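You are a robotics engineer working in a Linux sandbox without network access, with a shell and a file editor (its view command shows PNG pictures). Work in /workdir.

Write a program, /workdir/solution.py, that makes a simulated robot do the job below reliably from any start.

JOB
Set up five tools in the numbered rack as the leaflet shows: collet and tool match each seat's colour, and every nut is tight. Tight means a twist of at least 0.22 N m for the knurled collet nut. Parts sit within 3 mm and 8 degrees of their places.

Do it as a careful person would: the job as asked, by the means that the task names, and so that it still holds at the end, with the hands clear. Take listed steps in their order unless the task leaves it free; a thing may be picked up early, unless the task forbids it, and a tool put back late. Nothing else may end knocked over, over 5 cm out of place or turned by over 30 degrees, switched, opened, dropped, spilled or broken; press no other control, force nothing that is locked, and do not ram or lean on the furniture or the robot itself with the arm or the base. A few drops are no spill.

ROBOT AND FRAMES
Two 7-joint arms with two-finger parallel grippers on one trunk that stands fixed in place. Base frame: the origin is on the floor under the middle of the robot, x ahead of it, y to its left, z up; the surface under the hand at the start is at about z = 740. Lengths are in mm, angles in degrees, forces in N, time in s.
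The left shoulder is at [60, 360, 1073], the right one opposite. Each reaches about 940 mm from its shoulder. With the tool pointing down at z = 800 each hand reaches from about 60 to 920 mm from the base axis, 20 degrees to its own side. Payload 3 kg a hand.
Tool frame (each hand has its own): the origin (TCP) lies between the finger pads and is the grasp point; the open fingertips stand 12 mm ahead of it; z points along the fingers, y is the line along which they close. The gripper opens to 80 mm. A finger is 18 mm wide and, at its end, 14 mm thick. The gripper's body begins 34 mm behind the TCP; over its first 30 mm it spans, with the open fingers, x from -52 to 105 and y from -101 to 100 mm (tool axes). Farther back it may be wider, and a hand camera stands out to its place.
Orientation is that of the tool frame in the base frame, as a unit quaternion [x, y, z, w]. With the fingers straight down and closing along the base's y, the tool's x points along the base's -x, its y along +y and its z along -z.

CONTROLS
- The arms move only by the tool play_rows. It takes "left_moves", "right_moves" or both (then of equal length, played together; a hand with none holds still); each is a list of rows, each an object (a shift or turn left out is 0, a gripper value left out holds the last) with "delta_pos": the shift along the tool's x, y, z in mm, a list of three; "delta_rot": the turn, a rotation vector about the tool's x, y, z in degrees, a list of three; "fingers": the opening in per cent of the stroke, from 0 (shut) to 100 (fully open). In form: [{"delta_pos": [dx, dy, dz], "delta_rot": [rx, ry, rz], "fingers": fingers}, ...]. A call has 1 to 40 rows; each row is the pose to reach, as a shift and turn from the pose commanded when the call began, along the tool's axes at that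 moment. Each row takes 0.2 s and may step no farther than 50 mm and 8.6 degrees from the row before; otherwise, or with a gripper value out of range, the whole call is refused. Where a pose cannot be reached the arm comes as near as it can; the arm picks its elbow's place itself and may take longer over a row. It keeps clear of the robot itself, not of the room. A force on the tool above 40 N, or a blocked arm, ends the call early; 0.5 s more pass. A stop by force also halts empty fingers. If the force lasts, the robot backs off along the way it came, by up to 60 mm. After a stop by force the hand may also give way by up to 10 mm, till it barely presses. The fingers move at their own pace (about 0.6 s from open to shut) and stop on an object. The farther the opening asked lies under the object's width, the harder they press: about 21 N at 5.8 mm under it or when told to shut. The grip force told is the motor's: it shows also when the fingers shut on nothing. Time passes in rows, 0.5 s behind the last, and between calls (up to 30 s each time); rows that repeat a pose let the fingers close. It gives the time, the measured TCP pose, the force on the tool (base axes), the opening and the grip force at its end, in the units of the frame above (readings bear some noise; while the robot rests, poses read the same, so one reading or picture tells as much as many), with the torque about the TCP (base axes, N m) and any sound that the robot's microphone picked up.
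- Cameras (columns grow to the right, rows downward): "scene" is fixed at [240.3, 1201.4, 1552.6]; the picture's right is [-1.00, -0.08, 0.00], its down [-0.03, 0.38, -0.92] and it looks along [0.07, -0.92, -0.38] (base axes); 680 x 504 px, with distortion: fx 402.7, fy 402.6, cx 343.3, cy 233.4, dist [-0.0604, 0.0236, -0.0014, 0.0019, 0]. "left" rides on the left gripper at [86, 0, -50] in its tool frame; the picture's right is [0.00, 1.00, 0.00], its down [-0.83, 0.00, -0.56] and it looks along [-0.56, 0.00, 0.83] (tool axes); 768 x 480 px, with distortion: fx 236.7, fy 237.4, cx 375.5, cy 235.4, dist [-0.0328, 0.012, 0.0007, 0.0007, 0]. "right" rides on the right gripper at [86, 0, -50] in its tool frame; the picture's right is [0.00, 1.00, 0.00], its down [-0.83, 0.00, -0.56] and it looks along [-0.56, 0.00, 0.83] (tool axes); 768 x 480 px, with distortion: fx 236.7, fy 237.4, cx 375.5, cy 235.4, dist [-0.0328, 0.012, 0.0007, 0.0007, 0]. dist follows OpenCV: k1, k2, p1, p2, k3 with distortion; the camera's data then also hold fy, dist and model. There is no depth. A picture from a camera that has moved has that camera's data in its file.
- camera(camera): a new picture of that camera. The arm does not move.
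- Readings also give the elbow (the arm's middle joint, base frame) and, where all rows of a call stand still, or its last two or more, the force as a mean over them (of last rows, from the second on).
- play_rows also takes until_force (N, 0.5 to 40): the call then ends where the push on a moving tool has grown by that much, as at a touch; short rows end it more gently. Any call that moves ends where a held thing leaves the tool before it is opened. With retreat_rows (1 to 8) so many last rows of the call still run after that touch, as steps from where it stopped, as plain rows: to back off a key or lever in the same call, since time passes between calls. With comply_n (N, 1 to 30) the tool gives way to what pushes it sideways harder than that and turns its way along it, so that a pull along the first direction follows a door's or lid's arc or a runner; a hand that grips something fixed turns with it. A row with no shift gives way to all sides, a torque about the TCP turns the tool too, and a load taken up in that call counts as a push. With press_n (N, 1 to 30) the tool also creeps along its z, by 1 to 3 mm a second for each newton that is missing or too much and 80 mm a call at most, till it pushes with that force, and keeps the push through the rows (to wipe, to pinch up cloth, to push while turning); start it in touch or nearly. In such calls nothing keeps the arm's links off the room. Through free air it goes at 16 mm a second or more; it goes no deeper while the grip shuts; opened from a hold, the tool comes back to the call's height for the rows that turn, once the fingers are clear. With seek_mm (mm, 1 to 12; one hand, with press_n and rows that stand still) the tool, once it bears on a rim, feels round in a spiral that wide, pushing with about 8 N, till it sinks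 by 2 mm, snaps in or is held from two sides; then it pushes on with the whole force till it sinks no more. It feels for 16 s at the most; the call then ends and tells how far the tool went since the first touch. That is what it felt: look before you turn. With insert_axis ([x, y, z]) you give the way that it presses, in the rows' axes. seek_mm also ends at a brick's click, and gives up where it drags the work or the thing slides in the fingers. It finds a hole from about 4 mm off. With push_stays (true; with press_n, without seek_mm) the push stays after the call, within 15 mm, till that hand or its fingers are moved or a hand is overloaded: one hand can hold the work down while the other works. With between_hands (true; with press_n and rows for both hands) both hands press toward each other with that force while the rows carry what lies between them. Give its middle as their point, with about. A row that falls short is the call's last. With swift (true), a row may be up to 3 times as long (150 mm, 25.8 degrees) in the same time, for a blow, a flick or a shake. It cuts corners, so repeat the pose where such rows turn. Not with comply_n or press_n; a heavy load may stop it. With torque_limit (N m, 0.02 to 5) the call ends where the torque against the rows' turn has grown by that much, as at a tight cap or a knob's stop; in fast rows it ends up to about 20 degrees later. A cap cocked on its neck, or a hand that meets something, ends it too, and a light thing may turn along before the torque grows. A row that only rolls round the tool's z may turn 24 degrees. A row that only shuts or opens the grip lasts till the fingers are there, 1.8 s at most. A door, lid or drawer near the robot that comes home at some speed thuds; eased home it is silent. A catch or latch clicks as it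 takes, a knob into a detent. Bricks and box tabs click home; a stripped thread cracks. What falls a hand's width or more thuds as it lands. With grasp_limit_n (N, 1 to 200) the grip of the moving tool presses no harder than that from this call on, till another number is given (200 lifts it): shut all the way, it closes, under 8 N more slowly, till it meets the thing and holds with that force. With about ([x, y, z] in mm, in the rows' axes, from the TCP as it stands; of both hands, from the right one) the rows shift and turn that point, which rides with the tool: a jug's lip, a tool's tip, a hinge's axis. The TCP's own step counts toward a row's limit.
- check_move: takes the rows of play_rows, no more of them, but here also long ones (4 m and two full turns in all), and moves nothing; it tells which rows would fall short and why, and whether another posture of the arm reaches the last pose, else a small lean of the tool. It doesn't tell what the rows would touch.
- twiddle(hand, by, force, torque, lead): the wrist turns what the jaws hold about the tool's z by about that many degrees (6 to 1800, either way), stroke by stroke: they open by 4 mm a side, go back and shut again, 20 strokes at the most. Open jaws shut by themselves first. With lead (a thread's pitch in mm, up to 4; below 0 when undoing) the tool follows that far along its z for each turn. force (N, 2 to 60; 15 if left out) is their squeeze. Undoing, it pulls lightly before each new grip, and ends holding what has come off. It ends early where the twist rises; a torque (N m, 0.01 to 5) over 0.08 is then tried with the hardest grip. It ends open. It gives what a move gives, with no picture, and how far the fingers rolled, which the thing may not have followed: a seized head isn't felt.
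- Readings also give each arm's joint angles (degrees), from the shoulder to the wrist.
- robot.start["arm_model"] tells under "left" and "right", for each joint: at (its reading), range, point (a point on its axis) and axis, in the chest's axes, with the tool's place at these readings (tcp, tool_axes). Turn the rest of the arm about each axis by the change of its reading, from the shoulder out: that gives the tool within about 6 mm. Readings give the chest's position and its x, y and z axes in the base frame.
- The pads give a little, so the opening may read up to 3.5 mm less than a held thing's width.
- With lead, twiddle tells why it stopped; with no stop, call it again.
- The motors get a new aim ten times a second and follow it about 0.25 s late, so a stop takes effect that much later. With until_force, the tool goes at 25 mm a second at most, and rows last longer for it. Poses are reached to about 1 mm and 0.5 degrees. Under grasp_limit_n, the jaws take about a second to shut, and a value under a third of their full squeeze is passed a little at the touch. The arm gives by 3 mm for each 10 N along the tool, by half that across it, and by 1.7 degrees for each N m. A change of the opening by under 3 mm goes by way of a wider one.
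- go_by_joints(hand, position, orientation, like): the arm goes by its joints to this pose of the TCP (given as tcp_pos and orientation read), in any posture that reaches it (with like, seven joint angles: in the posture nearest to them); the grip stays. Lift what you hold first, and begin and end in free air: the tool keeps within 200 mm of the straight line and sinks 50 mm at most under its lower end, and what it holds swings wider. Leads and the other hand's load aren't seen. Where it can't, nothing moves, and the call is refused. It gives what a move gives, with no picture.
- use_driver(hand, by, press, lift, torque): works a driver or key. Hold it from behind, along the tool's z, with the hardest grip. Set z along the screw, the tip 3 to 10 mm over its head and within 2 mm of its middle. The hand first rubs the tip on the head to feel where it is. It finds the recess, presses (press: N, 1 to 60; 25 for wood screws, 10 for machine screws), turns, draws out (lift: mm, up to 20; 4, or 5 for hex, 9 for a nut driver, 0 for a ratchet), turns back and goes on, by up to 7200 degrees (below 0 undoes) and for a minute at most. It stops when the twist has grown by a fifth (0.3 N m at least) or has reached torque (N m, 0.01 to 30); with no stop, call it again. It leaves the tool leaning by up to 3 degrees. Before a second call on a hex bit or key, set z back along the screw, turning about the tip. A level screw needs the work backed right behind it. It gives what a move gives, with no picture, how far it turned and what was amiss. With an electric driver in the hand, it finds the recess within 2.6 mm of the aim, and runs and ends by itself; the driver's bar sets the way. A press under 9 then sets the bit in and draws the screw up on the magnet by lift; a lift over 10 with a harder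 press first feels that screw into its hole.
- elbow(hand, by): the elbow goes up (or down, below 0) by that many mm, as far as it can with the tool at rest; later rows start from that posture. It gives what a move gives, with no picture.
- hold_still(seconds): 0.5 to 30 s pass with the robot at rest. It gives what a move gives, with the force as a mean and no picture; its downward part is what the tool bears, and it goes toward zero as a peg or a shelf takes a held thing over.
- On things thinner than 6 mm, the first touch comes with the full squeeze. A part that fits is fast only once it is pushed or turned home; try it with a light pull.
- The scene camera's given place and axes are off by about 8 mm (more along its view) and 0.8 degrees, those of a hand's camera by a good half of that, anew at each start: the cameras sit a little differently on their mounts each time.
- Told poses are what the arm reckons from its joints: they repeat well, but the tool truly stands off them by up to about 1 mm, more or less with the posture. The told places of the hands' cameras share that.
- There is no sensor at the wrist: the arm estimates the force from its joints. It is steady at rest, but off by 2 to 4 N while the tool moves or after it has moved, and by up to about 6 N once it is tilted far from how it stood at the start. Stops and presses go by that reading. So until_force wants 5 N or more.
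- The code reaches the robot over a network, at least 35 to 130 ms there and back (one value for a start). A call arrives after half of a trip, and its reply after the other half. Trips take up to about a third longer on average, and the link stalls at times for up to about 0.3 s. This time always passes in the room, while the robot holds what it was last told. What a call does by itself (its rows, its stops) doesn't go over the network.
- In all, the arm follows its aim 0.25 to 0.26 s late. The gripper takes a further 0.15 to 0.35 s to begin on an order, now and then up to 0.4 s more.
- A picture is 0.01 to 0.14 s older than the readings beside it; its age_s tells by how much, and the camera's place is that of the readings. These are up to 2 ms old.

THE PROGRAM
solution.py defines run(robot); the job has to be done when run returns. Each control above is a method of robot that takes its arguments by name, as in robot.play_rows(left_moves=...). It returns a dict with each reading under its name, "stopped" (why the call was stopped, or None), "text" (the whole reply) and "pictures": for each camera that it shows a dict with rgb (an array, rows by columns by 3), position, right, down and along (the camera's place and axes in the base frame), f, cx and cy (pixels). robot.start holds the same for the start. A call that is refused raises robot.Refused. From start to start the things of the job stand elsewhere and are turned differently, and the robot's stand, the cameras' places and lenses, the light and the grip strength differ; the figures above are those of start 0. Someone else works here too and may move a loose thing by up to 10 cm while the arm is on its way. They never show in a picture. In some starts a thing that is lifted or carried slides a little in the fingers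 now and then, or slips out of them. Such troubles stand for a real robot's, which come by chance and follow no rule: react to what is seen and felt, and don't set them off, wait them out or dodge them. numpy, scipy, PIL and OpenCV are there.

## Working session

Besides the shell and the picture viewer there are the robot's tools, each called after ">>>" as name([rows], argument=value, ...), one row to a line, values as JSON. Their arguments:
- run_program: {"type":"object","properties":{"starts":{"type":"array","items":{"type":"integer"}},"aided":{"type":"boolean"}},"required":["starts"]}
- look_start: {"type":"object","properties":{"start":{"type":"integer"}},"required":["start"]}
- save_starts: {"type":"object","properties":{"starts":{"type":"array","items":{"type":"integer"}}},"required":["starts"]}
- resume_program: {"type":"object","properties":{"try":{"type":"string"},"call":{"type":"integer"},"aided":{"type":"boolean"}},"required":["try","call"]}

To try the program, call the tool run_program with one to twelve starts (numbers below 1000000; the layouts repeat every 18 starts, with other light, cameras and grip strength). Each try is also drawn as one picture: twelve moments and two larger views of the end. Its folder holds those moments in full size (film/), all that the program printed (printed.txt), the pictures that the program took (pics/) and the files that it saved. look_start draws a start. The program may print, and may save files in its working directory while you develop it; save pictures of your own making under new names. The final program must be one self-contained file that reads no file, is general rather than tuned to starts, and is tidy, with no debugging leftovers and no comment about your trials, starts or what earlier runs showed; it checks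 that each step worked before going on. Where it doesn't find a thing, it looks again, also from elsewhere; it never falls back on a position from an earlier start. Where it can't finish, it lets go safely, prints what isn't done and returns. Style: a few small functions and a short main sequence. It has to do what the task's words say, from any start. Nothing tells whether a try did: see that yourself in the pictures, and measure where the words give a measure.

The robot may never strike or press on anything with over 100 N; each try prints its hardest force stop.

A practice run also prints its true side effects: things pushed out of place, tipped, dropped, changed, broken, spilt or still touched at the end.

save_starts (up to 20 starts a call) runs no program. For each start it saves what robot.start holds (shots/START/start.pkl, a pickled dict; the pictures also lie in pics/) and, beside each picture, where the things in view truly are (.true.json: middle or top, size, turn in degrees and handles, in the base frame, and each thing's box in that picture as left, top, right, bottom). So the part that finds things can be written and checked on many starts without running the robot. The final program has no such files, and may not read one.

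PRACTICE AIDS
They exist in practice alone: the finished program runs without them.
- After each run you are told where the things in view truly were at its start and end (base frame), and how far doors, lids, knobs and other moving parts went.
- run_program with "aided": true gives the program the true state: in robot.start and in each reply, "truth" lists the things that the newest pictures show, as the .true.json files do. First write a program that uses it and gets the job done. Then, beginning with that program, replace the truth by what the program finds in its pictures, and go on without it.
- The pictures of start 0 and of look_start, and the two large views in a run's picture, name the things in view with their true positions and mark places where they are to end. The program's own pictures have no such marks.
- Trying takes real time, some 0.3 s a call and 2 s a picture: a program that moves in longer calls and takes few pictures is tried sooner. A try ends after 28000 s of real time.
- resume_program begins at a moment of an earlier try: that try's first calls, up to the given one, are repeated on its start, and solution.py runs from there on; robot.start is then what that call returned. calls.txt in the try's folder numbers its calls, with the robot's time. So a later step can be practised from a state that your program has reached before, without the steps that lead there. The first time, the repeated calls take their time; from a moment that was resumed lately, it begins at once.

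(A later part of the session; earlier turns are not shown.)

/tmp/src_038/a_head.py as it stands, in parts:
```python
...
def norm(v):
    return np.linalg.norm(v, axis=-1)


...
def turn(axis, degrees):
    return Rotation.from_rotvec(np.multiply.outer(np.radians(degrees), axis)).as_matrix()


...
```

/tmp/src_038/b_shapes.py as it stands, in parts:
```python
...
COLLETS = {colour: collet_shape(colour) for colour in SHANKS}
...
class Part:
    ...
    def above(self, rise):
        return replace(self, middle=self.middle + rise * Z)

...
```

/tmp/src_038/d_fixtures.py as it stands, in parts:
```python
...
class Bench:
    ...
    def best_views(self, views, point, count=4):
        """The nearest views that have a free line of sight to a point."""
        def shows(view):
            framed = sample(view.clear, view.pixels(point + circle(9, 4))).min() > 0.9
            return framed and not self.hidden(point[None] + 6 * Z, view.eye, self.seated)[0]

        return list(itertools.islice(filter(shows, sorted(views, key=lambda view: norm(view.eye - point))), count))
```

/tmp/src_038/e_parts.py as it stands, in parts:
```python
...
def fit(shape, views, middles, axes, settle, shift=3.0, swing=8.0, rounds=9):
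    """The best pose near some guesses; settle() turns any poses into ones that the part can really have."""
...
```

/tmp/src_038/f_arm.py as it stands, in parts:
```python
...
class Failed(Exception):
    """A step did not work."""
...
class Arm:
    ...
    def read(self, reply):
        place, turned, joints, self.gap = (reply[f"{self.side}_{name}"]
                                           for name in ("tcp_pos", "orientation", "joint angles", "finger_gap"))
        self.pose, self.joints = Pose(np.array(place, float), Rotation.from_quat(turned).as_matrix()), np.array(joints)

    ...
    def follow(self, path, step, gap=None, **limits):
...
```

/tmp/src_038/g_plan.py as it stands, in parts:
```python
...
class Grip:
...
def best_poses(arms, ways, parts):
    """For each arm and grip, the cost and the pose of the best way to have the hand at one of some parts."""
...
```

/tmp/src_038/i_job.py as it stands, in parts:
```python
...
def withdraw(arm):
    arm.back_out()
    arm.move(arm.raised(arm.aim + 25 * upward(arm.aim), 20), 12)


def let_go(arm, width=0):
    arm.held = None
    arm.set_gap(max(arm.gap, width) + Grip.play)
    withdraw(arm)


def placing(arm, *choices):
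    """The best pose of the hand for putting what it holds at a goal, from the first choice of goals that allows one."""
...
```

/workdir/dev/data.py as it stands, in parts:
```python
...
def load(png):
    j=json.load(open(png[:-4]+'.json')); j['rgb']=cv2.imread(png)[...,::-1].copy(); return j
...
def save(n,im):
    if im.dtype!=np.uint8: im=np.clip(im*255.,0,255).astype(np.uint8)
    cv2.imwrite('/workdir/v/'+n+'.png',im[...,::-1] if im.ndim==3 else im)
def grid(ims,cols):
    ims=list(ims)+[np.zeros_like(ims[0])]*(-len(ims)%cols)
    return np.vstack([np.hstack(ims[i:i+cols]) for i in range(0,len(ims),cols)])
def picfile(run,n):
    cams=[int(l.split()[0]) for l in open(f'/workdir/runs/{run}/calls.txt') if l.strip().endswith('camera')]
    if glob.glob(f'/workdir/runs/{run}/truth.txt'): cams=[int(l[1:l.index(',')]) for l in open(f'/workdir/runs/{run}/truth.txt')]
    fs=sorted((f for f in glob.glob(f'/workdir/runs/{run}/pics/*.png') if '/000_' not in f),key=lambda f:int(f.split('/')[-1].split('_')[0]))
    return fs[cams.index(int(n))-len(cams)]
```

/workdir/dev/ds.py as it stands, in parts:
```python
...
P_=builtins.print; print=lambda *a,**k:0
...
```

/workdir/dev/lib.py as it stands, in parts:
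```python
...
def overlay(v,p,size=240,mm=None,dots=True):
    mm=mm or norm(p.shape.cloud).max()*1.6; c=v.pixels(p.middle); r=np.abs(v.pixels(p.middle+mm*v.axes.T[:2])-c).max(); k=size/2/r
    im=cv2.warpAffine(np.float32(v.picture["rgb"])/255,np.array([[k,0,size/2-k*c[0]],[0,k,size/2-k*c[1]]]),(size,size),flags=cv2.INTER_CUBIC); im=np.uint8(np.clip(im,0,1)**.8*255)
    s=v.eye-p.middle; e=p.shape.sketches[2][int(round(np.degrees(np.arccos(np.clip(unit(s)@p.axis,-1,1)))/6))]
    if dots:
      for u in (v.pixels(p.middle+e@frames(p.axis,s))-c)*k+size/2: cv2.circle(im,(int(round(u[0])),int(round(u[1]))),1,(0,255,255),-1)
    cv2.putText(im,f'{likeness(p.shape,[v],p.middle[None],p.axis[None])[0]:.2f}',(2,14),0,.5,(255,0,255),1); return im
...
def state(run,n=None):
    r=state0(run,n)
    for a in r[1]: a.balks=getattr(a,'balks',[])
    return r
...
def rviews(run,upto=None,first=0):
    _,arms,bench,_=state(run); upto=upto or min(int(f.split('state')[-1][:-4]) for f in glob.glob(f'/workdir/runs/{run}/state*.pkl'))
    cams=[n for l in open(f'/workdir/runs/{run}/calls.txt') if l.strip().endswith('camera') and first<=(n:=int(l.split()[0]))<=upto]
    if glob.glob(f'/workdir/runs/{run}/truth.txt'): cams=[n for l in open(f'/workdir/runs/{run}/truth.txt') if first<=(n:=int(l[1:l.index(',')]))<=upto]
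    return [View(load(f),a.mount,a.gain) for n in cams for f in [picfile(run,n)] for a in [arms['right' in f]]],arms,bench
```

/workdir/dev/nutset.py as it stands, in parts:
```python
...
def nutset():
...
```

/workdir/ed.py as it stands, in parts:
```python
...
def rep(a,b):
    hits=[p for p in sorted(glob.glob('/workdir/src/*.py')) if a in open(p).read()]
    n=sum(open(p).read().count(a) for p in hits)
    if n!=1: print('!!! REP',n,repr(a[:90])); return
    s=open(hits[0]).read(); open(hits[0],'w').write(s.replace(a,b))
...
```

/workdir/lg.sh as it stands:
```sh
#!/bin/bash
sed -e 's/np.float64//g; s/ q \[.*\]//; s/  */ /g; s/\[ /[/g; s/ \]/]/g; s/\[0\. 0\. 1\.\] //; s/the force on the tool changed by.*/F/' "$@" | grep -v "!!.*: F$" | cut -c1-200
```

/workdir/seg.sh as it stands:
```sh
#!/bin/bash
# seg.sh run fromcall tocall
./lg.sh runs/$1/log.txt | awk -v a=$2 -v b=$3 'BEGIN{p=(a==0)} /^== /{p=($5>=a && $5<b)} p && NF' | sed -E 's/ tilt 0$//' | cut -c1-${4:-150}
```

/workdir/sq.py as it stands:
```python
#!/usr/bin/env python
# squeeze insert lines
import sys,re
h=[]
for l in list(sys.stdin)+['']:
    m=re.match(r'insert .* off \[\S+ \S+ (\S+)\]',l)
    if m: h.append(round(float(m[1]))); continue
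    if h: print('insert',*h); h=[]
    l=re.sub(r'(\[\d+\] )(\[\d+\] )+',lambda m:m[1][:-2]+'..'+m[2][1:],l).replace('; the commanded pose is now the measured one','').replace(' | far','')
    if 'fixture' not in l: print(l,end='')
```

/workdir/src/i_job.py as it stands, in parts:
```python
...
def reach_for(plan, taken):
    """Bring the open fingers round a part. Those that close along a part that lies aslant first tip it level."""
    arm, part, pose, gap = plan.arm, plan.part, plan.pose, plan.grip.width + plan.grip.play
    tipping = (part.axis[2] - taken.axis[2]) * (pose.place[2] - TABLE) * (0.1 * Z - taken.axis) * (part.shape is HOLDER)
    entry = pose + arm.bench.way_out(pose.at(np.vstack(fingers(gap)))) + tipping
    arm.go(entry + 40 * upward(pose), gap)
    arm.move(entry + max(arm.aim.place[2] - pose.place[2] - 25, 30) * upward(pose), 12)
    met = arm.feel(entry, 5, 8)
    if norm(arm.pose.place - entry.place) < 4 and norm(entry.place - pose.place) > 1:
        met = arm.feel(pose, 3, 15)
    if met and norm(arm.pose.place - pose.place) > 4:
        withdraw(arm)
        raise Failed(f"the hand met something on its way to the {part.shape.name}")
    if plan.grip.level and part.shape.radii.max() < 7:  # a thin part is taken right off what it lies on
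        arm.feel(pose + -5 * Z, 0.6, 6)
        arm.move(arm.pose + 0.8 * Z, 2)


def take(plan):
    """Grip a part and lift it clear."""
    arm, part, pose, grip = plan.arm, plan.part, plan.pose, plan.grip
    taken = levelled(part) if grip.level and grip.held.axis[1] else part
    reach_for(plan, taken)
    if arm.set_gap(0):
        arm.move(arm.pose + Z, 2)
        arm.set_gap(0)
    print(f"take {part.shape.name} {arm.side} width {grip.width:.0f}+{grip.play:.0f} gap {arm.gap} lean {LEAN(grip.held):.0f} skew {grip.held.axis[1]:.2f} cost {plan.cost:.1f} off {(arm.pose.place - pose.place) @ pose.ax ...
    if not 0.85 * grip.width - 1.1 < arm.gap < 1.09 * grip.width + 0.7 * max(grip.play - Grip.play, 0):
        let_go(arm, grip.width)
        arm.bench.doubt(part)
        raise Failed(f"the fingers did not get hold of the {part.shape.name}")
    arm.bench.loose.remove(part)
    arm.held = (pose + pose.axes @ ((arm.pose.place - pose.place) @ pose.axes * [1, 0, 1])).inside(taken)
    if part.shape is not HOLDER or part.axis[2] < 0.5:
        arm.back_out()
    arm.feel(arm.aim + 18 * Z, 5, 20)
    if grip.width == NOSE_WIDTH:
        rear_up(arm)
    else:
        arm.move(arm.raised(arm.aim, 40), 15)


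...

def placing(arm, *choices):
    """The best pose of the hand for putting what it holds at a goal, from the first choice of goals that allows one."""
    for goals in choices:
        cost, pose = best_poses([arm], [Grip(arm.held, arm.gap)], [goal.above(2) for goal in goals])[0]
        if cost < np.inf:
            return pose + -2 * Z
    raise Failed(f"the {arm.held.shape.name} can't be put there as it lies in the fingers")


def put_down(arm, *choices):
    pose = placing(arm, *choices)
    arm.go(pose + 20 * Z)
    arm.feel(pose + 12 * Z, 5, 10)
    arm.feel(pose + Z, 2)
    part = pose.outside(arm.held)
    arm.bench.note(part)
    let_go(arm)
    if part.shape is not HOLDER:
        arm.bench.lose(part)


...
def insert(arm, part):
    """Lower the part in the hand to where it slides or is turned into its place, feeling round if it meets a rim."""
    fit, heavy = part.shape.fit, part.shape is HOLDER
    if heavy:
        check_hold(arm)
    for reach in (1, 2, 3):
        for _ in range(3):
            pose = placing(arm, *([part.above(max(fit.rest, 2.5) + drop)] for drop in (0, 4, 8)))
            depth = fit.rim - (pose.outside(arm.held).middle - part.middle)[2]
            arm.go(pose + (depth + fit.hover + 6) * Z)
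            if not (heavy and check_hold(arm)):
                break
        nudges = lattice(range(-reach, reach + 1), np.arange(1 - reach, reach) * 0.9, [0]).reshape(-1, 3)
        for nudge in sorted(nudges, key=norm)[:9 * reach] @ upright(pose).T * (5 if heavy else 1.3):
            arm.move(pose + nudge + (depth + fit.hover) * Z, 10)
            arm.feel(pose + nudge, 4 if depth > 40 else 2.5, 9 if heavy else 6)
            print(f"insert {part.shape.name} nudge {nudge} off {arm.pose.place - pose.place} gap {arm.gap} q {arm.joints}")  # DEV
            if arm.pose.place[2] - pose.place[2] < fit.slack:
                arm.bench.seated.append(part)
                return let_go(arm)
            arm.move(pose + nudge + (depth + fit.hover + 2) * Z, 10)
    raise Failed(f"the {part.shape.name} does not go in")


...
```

```bash
cd /workdir; cat dev/drops.py; cat dev/nutset.py | head -80; cat ep.py | head -40; ./seg.sh 038_start88 300 400 | ./sq.py | cut -c1-260
```

```text
# ---- practice only: open the fingers on the way, to exercise the recovery
_rng = None; _dropped = {}; _plan = {}
_play, _take, _persist = Arm.play, take, persist
def take(plan):
    global _rng
    _rng = _rng or np.random.default_rng(int(abs(plan.arm.mount[0]) * 1e6))
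    sh = plan.part.shape; key = (sh.name, plan.arm.bench.lacks(sh))
    p = P_HOLDER if sh is HOLDER else 0.1 if key in _dropped else P_SMALL
    _plan.clear()
    if _rng.random() < p: _plan.update(key=key, rows=int(_rng.integers(4, 26)))
    return _take(plan)
def play(self, rows, aim, **limits):
    if self.held and _plan and 'delta_pos' in rows[0]:
        if limits and self.pose.place[2] > 860: _plan.clear()
        elif len(rows) <= _plan['rows']: _plan['rows'] -= len(rows)
        else:
            k = _plan['rows']; _dropped[_plan['key']] = 1; _plan.clear()
            rows = (rows + [rows[-1]] * 3)[:k + 3][:40]; rows = [dict(r, fingers=min((self.gap + 6) / 0.8, 100)) if i >= k else r for i, r in enumerate(rows)]
            self.read(self.robot.play_rows(**{f"{self.side}_moves": rows})); self.aim = self.pose
            print('DROP', self.held.shape.name, self.pose.place); self.lose()
    return _play(self, rows, aim, **limits)
Arm.play = play
_dead = set()
def persist(arms, bench, shape, seat, colour):
    if colour in _dead: return
    try: _persist(arms, bench, shape, seat, colour)
    except Failed as f: print('Not done (skipped):', f); _dead.add(colour); bench.last_seen = None
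_hunt = hunt
def hunt(arms, bench, shape):
    SEEN.clear(); _hunt(arms, bench, shape); w = shape.name.split()
    print('   TRUTH', [(np.round(t['centre']).astype(int).tolist(), t.get('tilt'), t.get('yaw')) for t in SEEN.values() if w[0] in t['name'] and (len(w) == 1 or ('collet' in t['name']) == (w[1] == 'collet')) and t['centre'][2] not in (807, 870)])
__name__='x'; exec(open('/workdir/dev/ds.py').read())
def nutset():
    out=[]
    for d in sorted(glob.glob('/workdir/runs/0[23]*')):
        run=d.split('/')[-1]
        if not glob.glob(d+'/truth.txt') or not glob.glob(d+'/log.txt'): continue
        txt=open(d+'/log.txt').read(); T=dict(ast.literal_eval(l) for l in open(d+'/truth.txt'))
        for m in re.finditer(r'\[(\d+)\] \[(\d+)\] inspect nut \[(.*?)\] \[(.*?)\]',txt):
            mid,ax=(np.array(m[k].split(),float) for k in (3,4))
            if abs(ax[2])>.9: continue
            c=[t for n in (int(m[1]),int(m[2])) for t in T.get(n,[]) if 'nut' in t[0] and norm(np.array(t[1])-mid)<15]
            if c and len(c[0])>3: out.append((run,int(m[1]),int(m[2]),mid,ax,c[0]))
    return out
def nviews(run,ns):
    arms=state(run)[1]; return [View(load(f),a.mount,a.gain) for n in ns for f in [picfile(run,n)] for a in [arms['right' in f]]]
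#!/usr/bin/env python
# one line per step that had trouble
import sys,re,itertools
for d in sys.argv[1:]:
    t=open(d+'/log.txt').read(); print('##',d,*re.findall(r'end t.*|All five.*',t))
    segs=re.split(r'\n== ',t)[1:]
    for key,g in itertools.groupby(segs,lambda s:' '.join(s.split()[:2])):
        g=list(g); s='\n'.join(g); ev=[]
        for m in re.finditer(r'seat: (.*)|(leant)|(Not done)|(Error)',s):
            e=m[1] or m[0].upper()
            for k,v in {'slipped':'slip','no hand':'nohand','where it was':'gone','get hold':'miss','met something':'met','go in':'notin','in its place':'absent','too high':'high','tight':'loose','be put there':'cantput','picked up':'nopick','reach':'reach','stopped in':'STOP','not on its':'nonut','not in its seat':'noholder','keys':'keys','look':'nolook'}.items():
                if k in e: e=v; break
            ev.append(e)
        if ev: print(f'{key[4:]} {g[0].split()[3]}:',' '.join(k+(f'*{n}' if (n:=len(list(x)))>1 else '') for k,x in itertools.groupby(ev)))
== fit_collet white call 309 t 660 real 847
top [0.89 -0.2 -5.7]
[316..326] hint white collet [649.7 20.3 749.16] [0.34 -0.94 0.05] 0.79 0.69 | err [-1.3 1.3 0.2] tilt 85
 TRUTH [([651, 19, 749], 85, 35.0)]
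[328..330] inspect white collet [649.69 19.83 748.54] [0.32 -0.94 0.13] 0.70 moved [-0.01 -0.47 -0.62] | err [-1.3 0.8 -0.5] tilt 85
[332..334] inspect white collet [649.68 19.83 749.07] [0.32 -0.93 0.17] 0.70 moved [-0.01 -0. 0.53] | err [-1.3 0.8 0.1] tilt 85
dislodge white collet credit 0.60 -0.21849207726652597 left 0 [642.6 55.08 764.54] [-0. -1. 0.] [-0.42 0. -0.91] [-0. -72. 0.]
[342..352] hint white collet [694.72 -44.36 749.28] [0.27 -0.95 0.18] 0.66 0.66 | err [29.7 -16.4 0.3] tilt 85
 TRUTH [([665, -28, 749], 85, 76.0)]
[354..356] inspect white collet [692.63 -44.19 749.02] [0.27 -0.96 0.07] 0.58 moved [-2.09 0.18 -0.27] | err [27.6 -16.2 0.] tilt 85
white seat: the hand met something on its way to the white collet
== fit_collet white call 360 t 798 real 1021
[362..364] inspect white collet [696.2 -42.47 749.1] [0.29 -0.95 0.05] 0.57 moved [3.57 1.72 0.09] | err [31.2 -14.5 0.1] tilt 85
white seat: the hand met something on its way to the white collet
== fit_collet white call 368 t 813 real 1041
[370..372] inspect white collet [690.14 -40.96 749.1] [0.29 -0.95 0.05] 0.12 moved [-6.06 1.5 0.] | err [25.1 -13. 0.1] tilt 85
white seat: the white collet is not where it was seen
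== fit_collet white call 372 t 817 real 1048
top [1.59 0.2 2.1]
== fit_collet blue call 375 t 830 real 1064
[377..379] inspect blue collet [357.52 -81.62 756.] 0.85 moved [0.11 0.28 0.] | err [0.5 1.4 0.]
blue seat: the hand met something on its way to the blue collet
== fit_collet blue call 383 t 840 real 1081
[385..387] inspect blue collet [357.78 -81.49 756.] 0.85 moved [0.26 0.13 0.] | err [-0.2 0.5 0.]
blue seat: the hand met something on its way to the blue collet
== fit_collet blue call 391 t 852 real 1103
top [0.46 0.5 4.8]
 !! [395] play_rows {'heard': 'thud'}
ease 24.6
top [0.06 -0.3 -4.8]
[404..406] inspect blue collet [357.65 -81.89 756.] 0.86 moved [-0.13 -0.41 0.] | err [-0.4 0.1 0.]
take blue collet right width 18+11 gap 18.0 lean 0 skew 0.00 cost 4.5 off [0.21 0.05 0.1] z [0. 0. -1.]
insert 0
top [-0.24 0.2 0.1]
```

```bash
cd /workdir; cat dev/ds.py | head -60; ls runs/038_start88/pics | sed -n '1,200p' | tr '\n' ' ' | cut -c1-600; cat > /tmp/a.py <<'E'
exec(open('/workdir/dev/nutset.py').read())
ims=[cv2.resize(load(picfile('038_start88',n))['rgb'],None,fx=1,fy=1) for n in (356,362,372,377)]
im=np.vstack([np.hstack(ims[:2]),np.hstack(ims[2:])])
save('a',im)
E
python /tmp/a.py
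```

```text
exec(open('/workdir/dev/lib.py').read())
import builtins, ast
P_=builtins.print; print=lambda *a,**k:0
NUTS={72:[(373,138,180),(322,243,90),(393,243,180),(351,300,0),(393,333,0)],73:[(89,183,90),(354,129,180),(275,324,0)],
 74:[(377,132,0),(416,130,90),(130,307,180),(365,306,0),(368,346,0)],75:[(223,216,0),(342,158,180),(303,294,90),(355,314,0)],
 76:[(259,101,0),(282,87,90),(327,88,0),(309,181,90),(328,218,90)],77:[(315,127,90),(305,173,0),(347,178,0),(447,146,180),(267,306,180)]}
def states(run): return sorted(int(f.split('state')[-1][:-4]) for f in glob.glob(f'/workdir/runs/{run}/state*.pkl'))
def shape_of(name):
    n=name.split(); return HOLDER if 'holder' in n else NUT if 'nut' in n else None if n[0] not in SHANKS else COLLETS[n[0]] if 'collet' in n else TOOLS[n[0]]
def items():
    """run, state, first call, last call, shape name, [(x, y, tilt)]"""
    out=[]
    for s in NUTS:
        run=f'030_start{s}'; ns=states(run); ry=state(run)[2].rack.top[1]
        T={t[0]:t for l in open(f'/workdir/runs/{run}/truth.txt') for n,ts in [ast.literal_eval(l)] if n>ns[1] for t in ts}
        for a,b in zip(ns[1:],ns[2:]):
            out.append((run,ns[0],a+1,b,'nut',[(860-1.2*r,ry+250-1.2*c,t) for c,r,t in NUTS[s]]))
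            for t in T.values():
                sh=shape_of(t[0])
                if sh not in(None,HOLDER,NUT) and t[2]>20: out.append((run,ns[0],a+1,b,sh.name,[(*t[1][:2],t[2])]))
    for d in sorted(glob.glob('/workdir/runs/027_*')):
        run=d.split('/')[-1]; txt=open(d+'/log.txt').read(); done={}
        for m in re.finditer(r'   TRUTH (.*)',txt):
            pre=txt[:m.start()]; h=re.findall(r'== fit_(\w+) (\w+) call (\d+)',pre)[-1]; name=h[0] if h[0] in('nut','holder') else h[1]+' '+h[0]
            seg=pre[max(pre.rfind('TRUTH'),pre.rfind('== fit'),pre.rfind('take '),pre.rfind('inspect ')):]; cs=[int(c) for c in re.findall(r'(?<!! )\[(\d+)\] ',seg)]
            if len(cs)<4: continue
            cs=cs[-14:] if len(cs)>=14 else cs[-4:]
            tr=[(*t[0][:2],t[1]) for t in ast.literal_eval(m[1])]; key=(name,str(tr),len(cs))
            if name=='nut': tr+=[(*p.middle[:2],0) for p in state(run)[2].loose if p.shape is NUT]
            if key not in done: out.append((run,int(h[2]),cs[0],cs[-1],name,tr)); done[key]=1
    for a,b in((688,715),(718,745),(788,815),(872,899)): out.append(('028_start67',678,a,b,'nut',[(777,91,90)]))
    for a,b in((422,428),(430,457),(460,488)): out.append(('028_start57',417,a,b,'white tool',[(561,-162,90)]))
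    for a,b in((498,504),(545,573),(683,710)): out.append(('028_start57',538,a,b,'white tool',[(553,-163,90)]))
    for a,b in((800,828),(842,870)): out.append(('028_start54',790,a,b,'nut',[(498,-16,0)]))
    return out
if __name__=='__main__':
    it=items(); pickle.dump(it,open('/workdir/dev/items.pkl','wb')); import collections
    P_(len(it),collections.Counter((i[0][:3],i[4].split()[-1],i[3]-i[2]>12) for i in it))
000_left.json 000_left.png 000_right.json 000_right.png 000_scene.json 000_scene.png 004_left.json 004_left.png 006_left.json 006_left.png 008_left.json 008_left.png 011_left.json 011_left.png 013_left.json 013_left.png 015_left.json 015_left.png 018_left.json 018_left.png 022_right.json 022_right.png 024_right.json 024_right.png 026_right.json 026_right.png 029_right.json 029_right.png 031_right.json 031_right.png 033_right.json 033_right.png 036_right.json 036_right.png 039_right.json 039_right.png 041_right.json 041_right.png 044_right.json 044_right.png 046_right.json 046_right.png 050_lef
```

View /workdir/v/a.png

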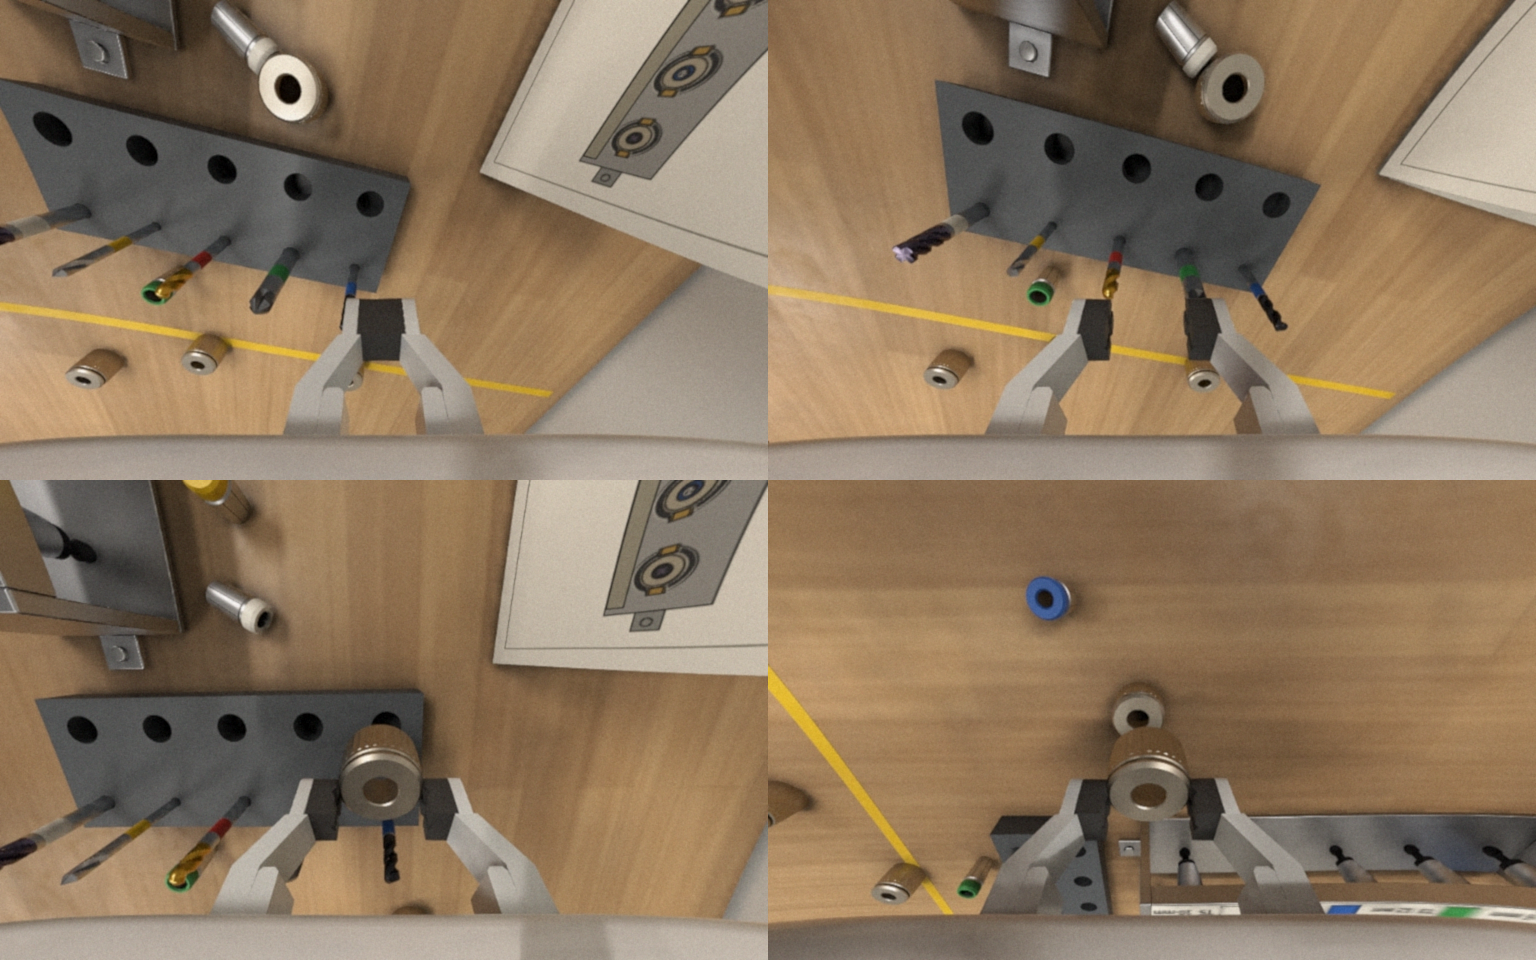

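```bash
cd /workdir; ./seg.sh 038_start89 530 760 | ./sq.py | cut -c1-260
```

```text
== fit_tool green call 536 t 1052 real 1256
[538..540] inspect green tool [753.91 -301.42 781.5] 0.75 moved [0. -0.91 0.] | err [0.9 -0.4 0.5]
take green tool right width 12+11 gap 11.4 lean 0 skew 0.00 cost 0.5 off [-0.81 0.22 -0.1] z [0. 0. -1.]
DROP green tool [755.6 -206. 865.3]
green seat: the green tool slipped out of the fingers
== fit_tool green call 548 t 1070 real 1279
[550..560] hint green tool [755.55 -212.12 758.19] [0.01 0.94 -0.35] 0.84 0.84 | err [0.5 1.9 -0.8] tilt 116
 TRUTH [([755, -214, 759], 116, 62.0)]
[562..564] inspect green tool [755.81 -211.74 757.09] [-0.02 0.95 -0.32] 0.80 moved [0.26 0.38 -1.1] | err [0.8 2.3 -1.9] tilt 116
take green tool right width 11+12 gap 11.4 lean 120 skew 0.00 cost 3.1 off [0.32 0.63 0.99] z [-0.01 0.5 -0.87]
green seat: the green tool can't be put there as it lies in the fingers
== fit_tool green call 572 t 1118 real 1341
top [0.49 0.1 -5.1]
[578..590] !! [592] play_rows {'heard': 'thud, thud, thud'}
hint green tool [621.18 36.18 844.8] [-0.55 0.32 0.77] 0.44 0.44 
[607..613] examined [588.8 23.23 777.9] [-0.08 -0.04 1.] 0.43 
hint green tool [614.21 -28.22 838.8] [0.43 -0.69 0.59] 0.42 0.42 
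[615..621] examined
last resort [588.8 23.23 777.9] 0.4296779584418445
 TRUTH [([301, -620, 1054], 144, 165.0)]
[623..625] inspect green tool [587.04 29.96 777.92] [-0.21 0.02 0.98] 0.58 moved [-1.77 6.73 0.02] 
dislodge green tool credit 0.58
green seat: the fingers can't get at the green tool
== fit_tool green call 625 t 1238 real 1518
[627..637] hint green tool [646.96 -18.18 849.94] [-0.09 -0.07 0.99] 0.42 0.42 
[639..645] examined
hint green tool [609.49 11.22 849.5] 0.42 0.42 
[647..653] examined
hint green tool [647.72 -17.18 849.96] [-0.1 -0.09 0.99] 0.42 0.32 
[685..691] examined
hint green tool [608.75 9.5 849.7] [0.01 0.04 1.] 0.41 0.31 
[693..699] examined
 TRUTH []
hint green tool [598.57 46.58 820.17] [0.01 -1. 0.06] 0.48 0.48 
[731..737] examined
 TRUTH []
hint green tool [590.24 79.59 849.5] 0.42 0.42 
[769..775] examined
hint green tool [612.42 36.23 836.47] [-0.15 -0.84 0.52] 0.42 0.42 
[777..783] examined
 TRUTH []
hint green tool [612.64 27.54 819.79] [-0.88 -0.46 -0.05] 0.48 0.48 
[815..821] examined
hint green tool [619.04 41.32 840.57] [0.54 -0.55 0.64] 0.51 0.31 
[823..829] examined
 TRUTH []
hint green tool [623.9 18.84 835.8] [-0.76 -0.42 0.5] 0.42 0.42 
[861..867] examined
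 TRUTH []
hint green tool [616.06 27.59 826.67] [-0.97 -0.03 0.24] 0.42 0.32 
[899..905] examined
 TRUTH []
hint green tool [614.38 -9.4 849.5] 0.51 0.51 
[937..943] examined [588.96 15.24 777.94] [-0.11 0. 0.99] 0.42 
hint green tool [592.53 -38.08 849.5] 0.47 0.47 
[945..951] examined [652.44 -7.4 845.72] [-0.31 -0.51 0.8] 0.41 
hint green tool [614.36 38.55 844.26] [-0.53 0.39 0.76] 0.44 0.14 
[953..959] examined
last resort [588.96 15.24 777.94] 0.4167835038624501
 TRUTH []
green seat: no green tool could be picked up
```

```bash
cd /workdir; ./ep.py runs/038_*; cat dev/lib.py
```

```text
## runs/038_start84 All five tools are set up and their nuts are tight. end t 3082 real 4285 cpu 470
holder white 54: reach slip
holder yellow 203: slip
collet white 325: slip
collet blue 371: slip
collet green 439: slip*2 nopick*2 NOT DONE
collet yellow 969: slip*2
collet red 1131: slip
tool white 1238: slip*2
tool yellow 1330: slip*3
tool red 1459: slip
nut white 1540: slip*2
nut yellow 1622: slip
## runs/038_start85 All five tools are set up and their nuts are tight. end t 2293 real 3274 cpu 379
holder blue 84: slip reach
collet white 306: slip
tool white 420: slip
tool blue 495: slip
tool green 539: slip
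tool yellow 616: slip
nut white 678: slip
nut red 768: slip miss*2 slip
## runs/038_start86 All five tools are set up and their nuts are tight. end t 2320 real 2945 cpu 247
holder white 54: slip
holder blue 119: slip
collet white 292: miss slip
collet blue 388: slip
collet green 430: slip
collet red 492: slip
tool green 571: slip gone
tool red 794: slip gone*4
nut yellow 1099: slip
## runs/038_start87 All five tools are set up and their nuts are tight. end t 2897 real 3870 cpu 400
holder white 54: slip
holder red 255: gone
collet blue 322: slip miss*15
collet yellow 888: slip
collet red 958: slip
tool blue 1047: slip
tool green 1122: slip
tool yellow 1173: slip
tool red 1218: slip*2
nut blue 1337: slip
nut green 1377: slip
nut red 1409: slip
## runs/038_start88 All five tools are set up and their nuts are tight. end t 1827 real 2468 cpu 256
collet white 271: slip miss met*2 gone
collet blue 375: met*2
collet yellow 439: slip
collet red 480: slip
tool blue 567: slip
nut white 639: slip*2
nut yellow 736: gone
nut red 777: miss
## runs/038_start89 All five tools are set up and their nuts are tight. end t 2702 real 3545 cpu 494
holder yellow 160: miss slip*4
collet white 360: slip
collet blue 402: slip
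tool green 536: slip cantput the fingers can't get at the green tool nopick the fingers can't get at the green tool slip the fingers can't get at the green tool NOT DONE
tool yellow 1144: slip
tool red 1188: slip
nut white 1262: slip
nut blue 1301: slip
import glob,sys,time
sys.path.insert(0,'/workdir/dev')
from data import *
for _f in sorted(glob.glob('/workdir/src/*.py')): exec(compile(open(_f).read(),_f,'exec'))
np.set_printoptions(suppress=True,precision=2,linewidth=200)
def cal(s): return pickle.load(open(f'/workdir/dev/cal/{s}.pkl','rb'))
def sviews(s):
    S=old_survey(s); c=cal(s); return [View(p,*c[side][:2]) for side in S for p in S[side]]
def tpart(t):
    n=t['name'].split(); sh=HOLDER if 'holder' in n else NUT if 'nut' in n else COLLETS[n[0]] if 'collet' in n else TOOLS[n[0]]
    return Part(sh,np.array(t['centre']),turn(Z,t['yaw'])@turn(Y,t['tilt'])@Z)
def overlay(v,p,size=240,mm=None,dots=True):
    mm=mm or norm(p.shape.cloud).max()*1.6; c=v.pixels(p.middle); r=np.abs(v.pixels(p.middle+mm*v.axes.T[:2])-c).max(); k=size/2/r
    im=cv2.warpAffine(np.float32(v.picture["rgb"])/255,np.array([[k,0,size/2-k*c[0]],[0,k,size/2-k*c[1]]]),(size,size),flags=cv2.INTER_CUBIC); im=np.uint8(np.clip(im,0,1)**.8*255)
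    s=v.eye-p.middle; e=p.shape.sketches[2][int(round(np.degrees(np.arccos(np.clip(unit(s)@p.axis,-1,1)))/6))]
    if dots:
      for u in (v.pixels(p.middle+e@frames(p.axis,s))-c)*k+size/2: cv2.circle(im,(int(round(u[0])),int(round(u[1]))),1,(0,255,255),-1)
    cv2.putText(im,f'{likeness(p.shape,[v],p.middle[None],p.axis[None])[0]:.2f}',(2,14),0,.5,(255,0,255),1); return im
import re
class Up(pickle.Unpickler):
    def persistent_load(s,i): return None if i=='R' else globals()[i[1:]] if i[0]=='C' else next(x for x in SHAPES if x.name==i[1:])
def state(run,n=None):
    r=state0(run,n)
    for a in r[1]: a.balks=getattr(a,'balks',[])
    return r
def state0(run,n=None):
    fs=sorted(glob.glob(f'/workdir/runs/{run}/state*.pkl'),key=lambda f:int(f.split('state')[-1][:-4])); return Up(open(fs[0] if n is None else f'/workdir/runs/{run}/state{n}.pkl','rb')).load()
def armat(run,n,gap):
    f=picfile(run,n); pic=load(f); arm=state(run)[1]['right' in f]; s0=load(f'/workdir/runs/{run}/pics/000_{arm.side}.png')
    C=np.array([pic[a] for a in('right','down','along')]).T; C0=np.array([s0[a] for a in('right','down','along')]).T; T=arm.chain.tool
    R=C@C0.T@T.axes; arm.pose=Pose(pic['position']-R@((s0['position']-T.place)@T.axes),R); arm.gap=gap; pic["gripper"]=[arm.pose.at(p) for p in (np.array([[20,0,-30]]),*fingers(gap))]; arm.picture=lambda:pic; return arm
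def holds(run,kind):
    f=f'/workdir/runs/{run}/'; txt=open(f+'log.txt' if glob.glob(f+'log.txt') else f+'printed.txt').read()
    for m in re.finditer(r'hold (\w+ ?\w*?) \d.*gap ([\d.]+) .*tilt (\d+)',txt):
        if kind in m[1]: yield re.findall(r'(?<!! )\[(\d+)\] ',txt[:m.start()])[-1],next(s for s in SHAPES if s.name==m[1]),float(m[2]),int(m[3])
def LEAN(h): return np.degrees(np.arctan2(h.axis[0], -h.axis[2]))
def TRUE(*a): return ''
def rviews(run,upto=None,first=0):
    _,arms,bench,_=state(run); upto=upto or min(int(f.split('state')[-1][:-4]) for f in glob.glob(f'/workdir/runs/{run}/state*.pkl'))
    cams=[n for l in open(f'/workdir/runs/{run}/calls.txt') if l.strip().endswith('camera') and first<=(n:=int(l.split()[0]))<=upto]
    if glob.glob(f'/workdir/runs/{run}/truth.txt'): cams=[n for l in open(f'/workdir/runs/{run}/truth.txt') if first<=(n:=int(l[1:l.index(',')]))<=upto]
    return [View(load(f),a.mount,a.gain) for n in cams for f in [picfile(run,n)] for a in [arms['right' in f]]],arms,bench
```

```bash
cd /workdir; cat ed.py; cat > /tmp/e1.py <<'E'
from ed import *
rep('''        withdraw(arm)
        raise Failed(f"the hand met something on its way''','''        arm.follow(arm.pose + 2 * Z, 2)
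        let_go(arm)  # of whatever may have got wedged between the fingers
        raise Failed(f"the hand met something on its way''')
rep("1.09 * grip.width + 0.7 * max(grip.play - Grip.play, 0)","1.09 * grip.width + max(grip.play - Grip.play, 0)")
rep('''def placing(arm, *choices):
    """The best pose of the hand for putting what it holds at a goal, from the first choice of goals that allows one."""
    for goals in choices:
        cost, pose = best_poses([arm], [Grip(arm.held, arm.gap)], [goal.above(2) for goal in goals])[0]
''','''def placing(arm, choices, drops):
    """The best pose of the hand for putting what it holds at a goal: with the least drop, and from the first choice of goals."""
    for drop, goals in itertools.product(drops, choices):
        cost, pose = best_poses([arm], [Grip(arm.held, arm.gap)], [goal.above(2 + drop) for goal in goals])[0]
''')
rep("    pose = placing(arm, *choices)\n","    pose = placing(arm, choices, (0, 3, 7, 12, 20))\n")
rep("placing(arm, *([part.above(max(fit.rest, 2.5) + drop)] for drop in (0, 4, 8)))","placing(arm, [[part.above(max(fit.rest, 2.5))]], (0, 4, 8))")
E
PYTHONPATH=. python /tmp/e1.py; ./seg.sh 038_start84 439 640 | ./sq.py | cut -c1-220
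```

```text
import glob
def rep(a,b):
    hits=[p for p in sorted(glob.glob('/workdir/src/*.py')) if a in open(p).read()]
    n=sum(open(p).read().count(a) for p in hits)
    if n!=1: print('!!! REP',n,repr(a[:90])); return
    s=open(hits[0]).read(); open(hits[0],'w').write(s.replace(a,b))
def fn(name,new):
    """replace a top-level function or method by name"""
    import re
    hits=[(p,m) for p in sorted(glob.glob('/workdir/src/*.py')) for m in re.finditer(r'^( *)def '+name+r'\(.*\n(?:\1 .*\n|\n+(?=\1 ))*',open(p).read(),re.M)]
    if len(hits)!=1: print('!!! FN',name,len(hits)); return
    p,m=hits[0]; s=open(p).read(); rest=s[m.end():]
    open(p,'w').write(s[:m.start()]+(new.strip('\n')+'\n'+rest if new else rest.lstrip('\n')))
== fit_collet green call 439 t 846 real 1064
[441..443] inspect green collet [748.1 -228.12 756.] 0.85 moved [0.15 -1.84 0.] | err [0.1 -1.1 0.]
take green collet right width 18+11 gap 17.6 lean 0 skew 0.00 cost 0.6 off [0.73 -0.07 -0.1] z [0. 0. -1.]
 !! [450] play_rows {'stopped': 'stopped in row 10 (right hand): the held thing left the tool; the commanded pose is now th'}
green seat: the green collet slipped out of the fingers
== fit_collet green call 451 t 865 real 1088
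[453..463] hint green collet [695.07 -139.3 749.22] [-0.59 0.8 0.04] 0.87 0.87 | err [0.1 -0.3 0.2] tilt 85
 TRUTH [([695, -139, 749], 85, -46.0)]
[465..467] inspect green collet [695.74 -139.68 749.45] [-0.59 0.81 0.01] 0.83 moved [0.66 -0.38 0.23] | err [0.7 -0.7 0.4] tilt 85
take green collet right width 32+11 gap 32.0 lean 180 skew 1.00 cost 7.3 off [0.36 -0.28 0.49] z [-0.4 -0.3 -0.87]
[480..490] hint green collet [429.45 -2.75 749.72] [-0.75 0.66 -0.03] 0.88 0.88 | err [0.5 -0.7 0.7] tilt 85
 TRUTH [([429, -2, 749], 85, -127.0)]
[492..494] inspect green collet [428.83 -2.5 749.37] [-0.73 0.68 0.02] 0.85 moved [-0.62 0.24 -0.34] | err [-0.2 -0.5 0.4] tilt 85
take green collet right width 18+11 gap 17.6 lean -65 skew 0.00 cost 6.5 off [-0.35 0.19 -0.3] z [0.31 -0.29 -0.91]
 !! [501] play_rows {'heard': 'thud'}
DROP green collet [562.6 -53.9 923.3]
green seat: the green collet slipped out of the fingers
== fit_collet green call 502 t 944 real 1225
top [-0.03 0.09 -5.3]
 TRUTH [([540, -76, 753], 83, 100.0)]
 TRUTH [([540, -76, 753], 83, 100.0)]
 TRUTH [([540, -76, 753], 83, 100.0)]
 TRUTH [([540, -76, 753], 83, 100.0)]
 TRUTH [([540, -76, 753], 83, 100.0)]
hint green collet [528.35 -33.24 821.19] [0.98 -0.08 0.17] 0.45 0.45
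[699..705] examined
 TRUTH [([540, -76, 753], 83, 100.0)]
 TRUTH [([540, -76, 753], 83, 100.0)]
green seat: no green collet could be picked up
```

```bash
cd /workdir; cat > /tmp/a.py <<'E'
exec(open('/workdir/dev/nutset.py').read())
run='038_start84'
views,arms,_=rviews(run,550,502); bench=state(run,502)[2]
P_(len(views),bench.rack)
p=Part(COLLETS['green'],np.array([540,-76,753.]),turn(Z,100)@turn(Y,83)@Z)
vs=sorted(views,key=lambda v:norm(v.eye-p.middle))[:12]
P_([v.eye.round() for v in vs]); bv=bench.best_views(views,p.middle); P_([v.eye.round() for v in bv])
save('a',grid([overlay(v,p,240,70) for v in vs],6))
E
python /tmp/a.py; grep -n "def grid" -A5 dev/data.py
```

```text
21 Fixture(top=array([579.93, -50.59, 812.  ]), yaw=np.float64(0.013318781678159114))
[array([556., -53., 990.]), array([556., -53., 990.]), array([ 557., -163.,  989.]), array([451., -24., 990.]), array([662., -80., 990.]), array([557.,  58., 991.]), array([ 442., -149., 1023.]), array([ 731., -149., 1026.]), array([415., 162., 975.]), array([ 590., -297., 1025.]), array([ 447.,  156., 1015.]), array([ 735.,  157., 1014.])]
[array([451., -24., 990.]), array([ 442., -149., 1023.])]
15:def grid(ims,cols):
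16-    ims=list(ims)+[np.zeros_like(ims[0])]*(-len(ims)%cols)
17-    return np.vstack([np.hstack(ims[i:i+cols]) for i in range(0,len(ims),cols)])
18-def picfile(run,n):
19-    cams=[int(l.split()[0]) for l in open(f'/workdir/runs/{run}/calls.txt') if l.strip().endswith('camera')]
20-    if glob.glob(f'/workdir/runs/{run}/truth.txt'): cams=[int(l[1:l.index(',')]) for l in open(f'/workdir/runs/{run}/truth.txt')]
```

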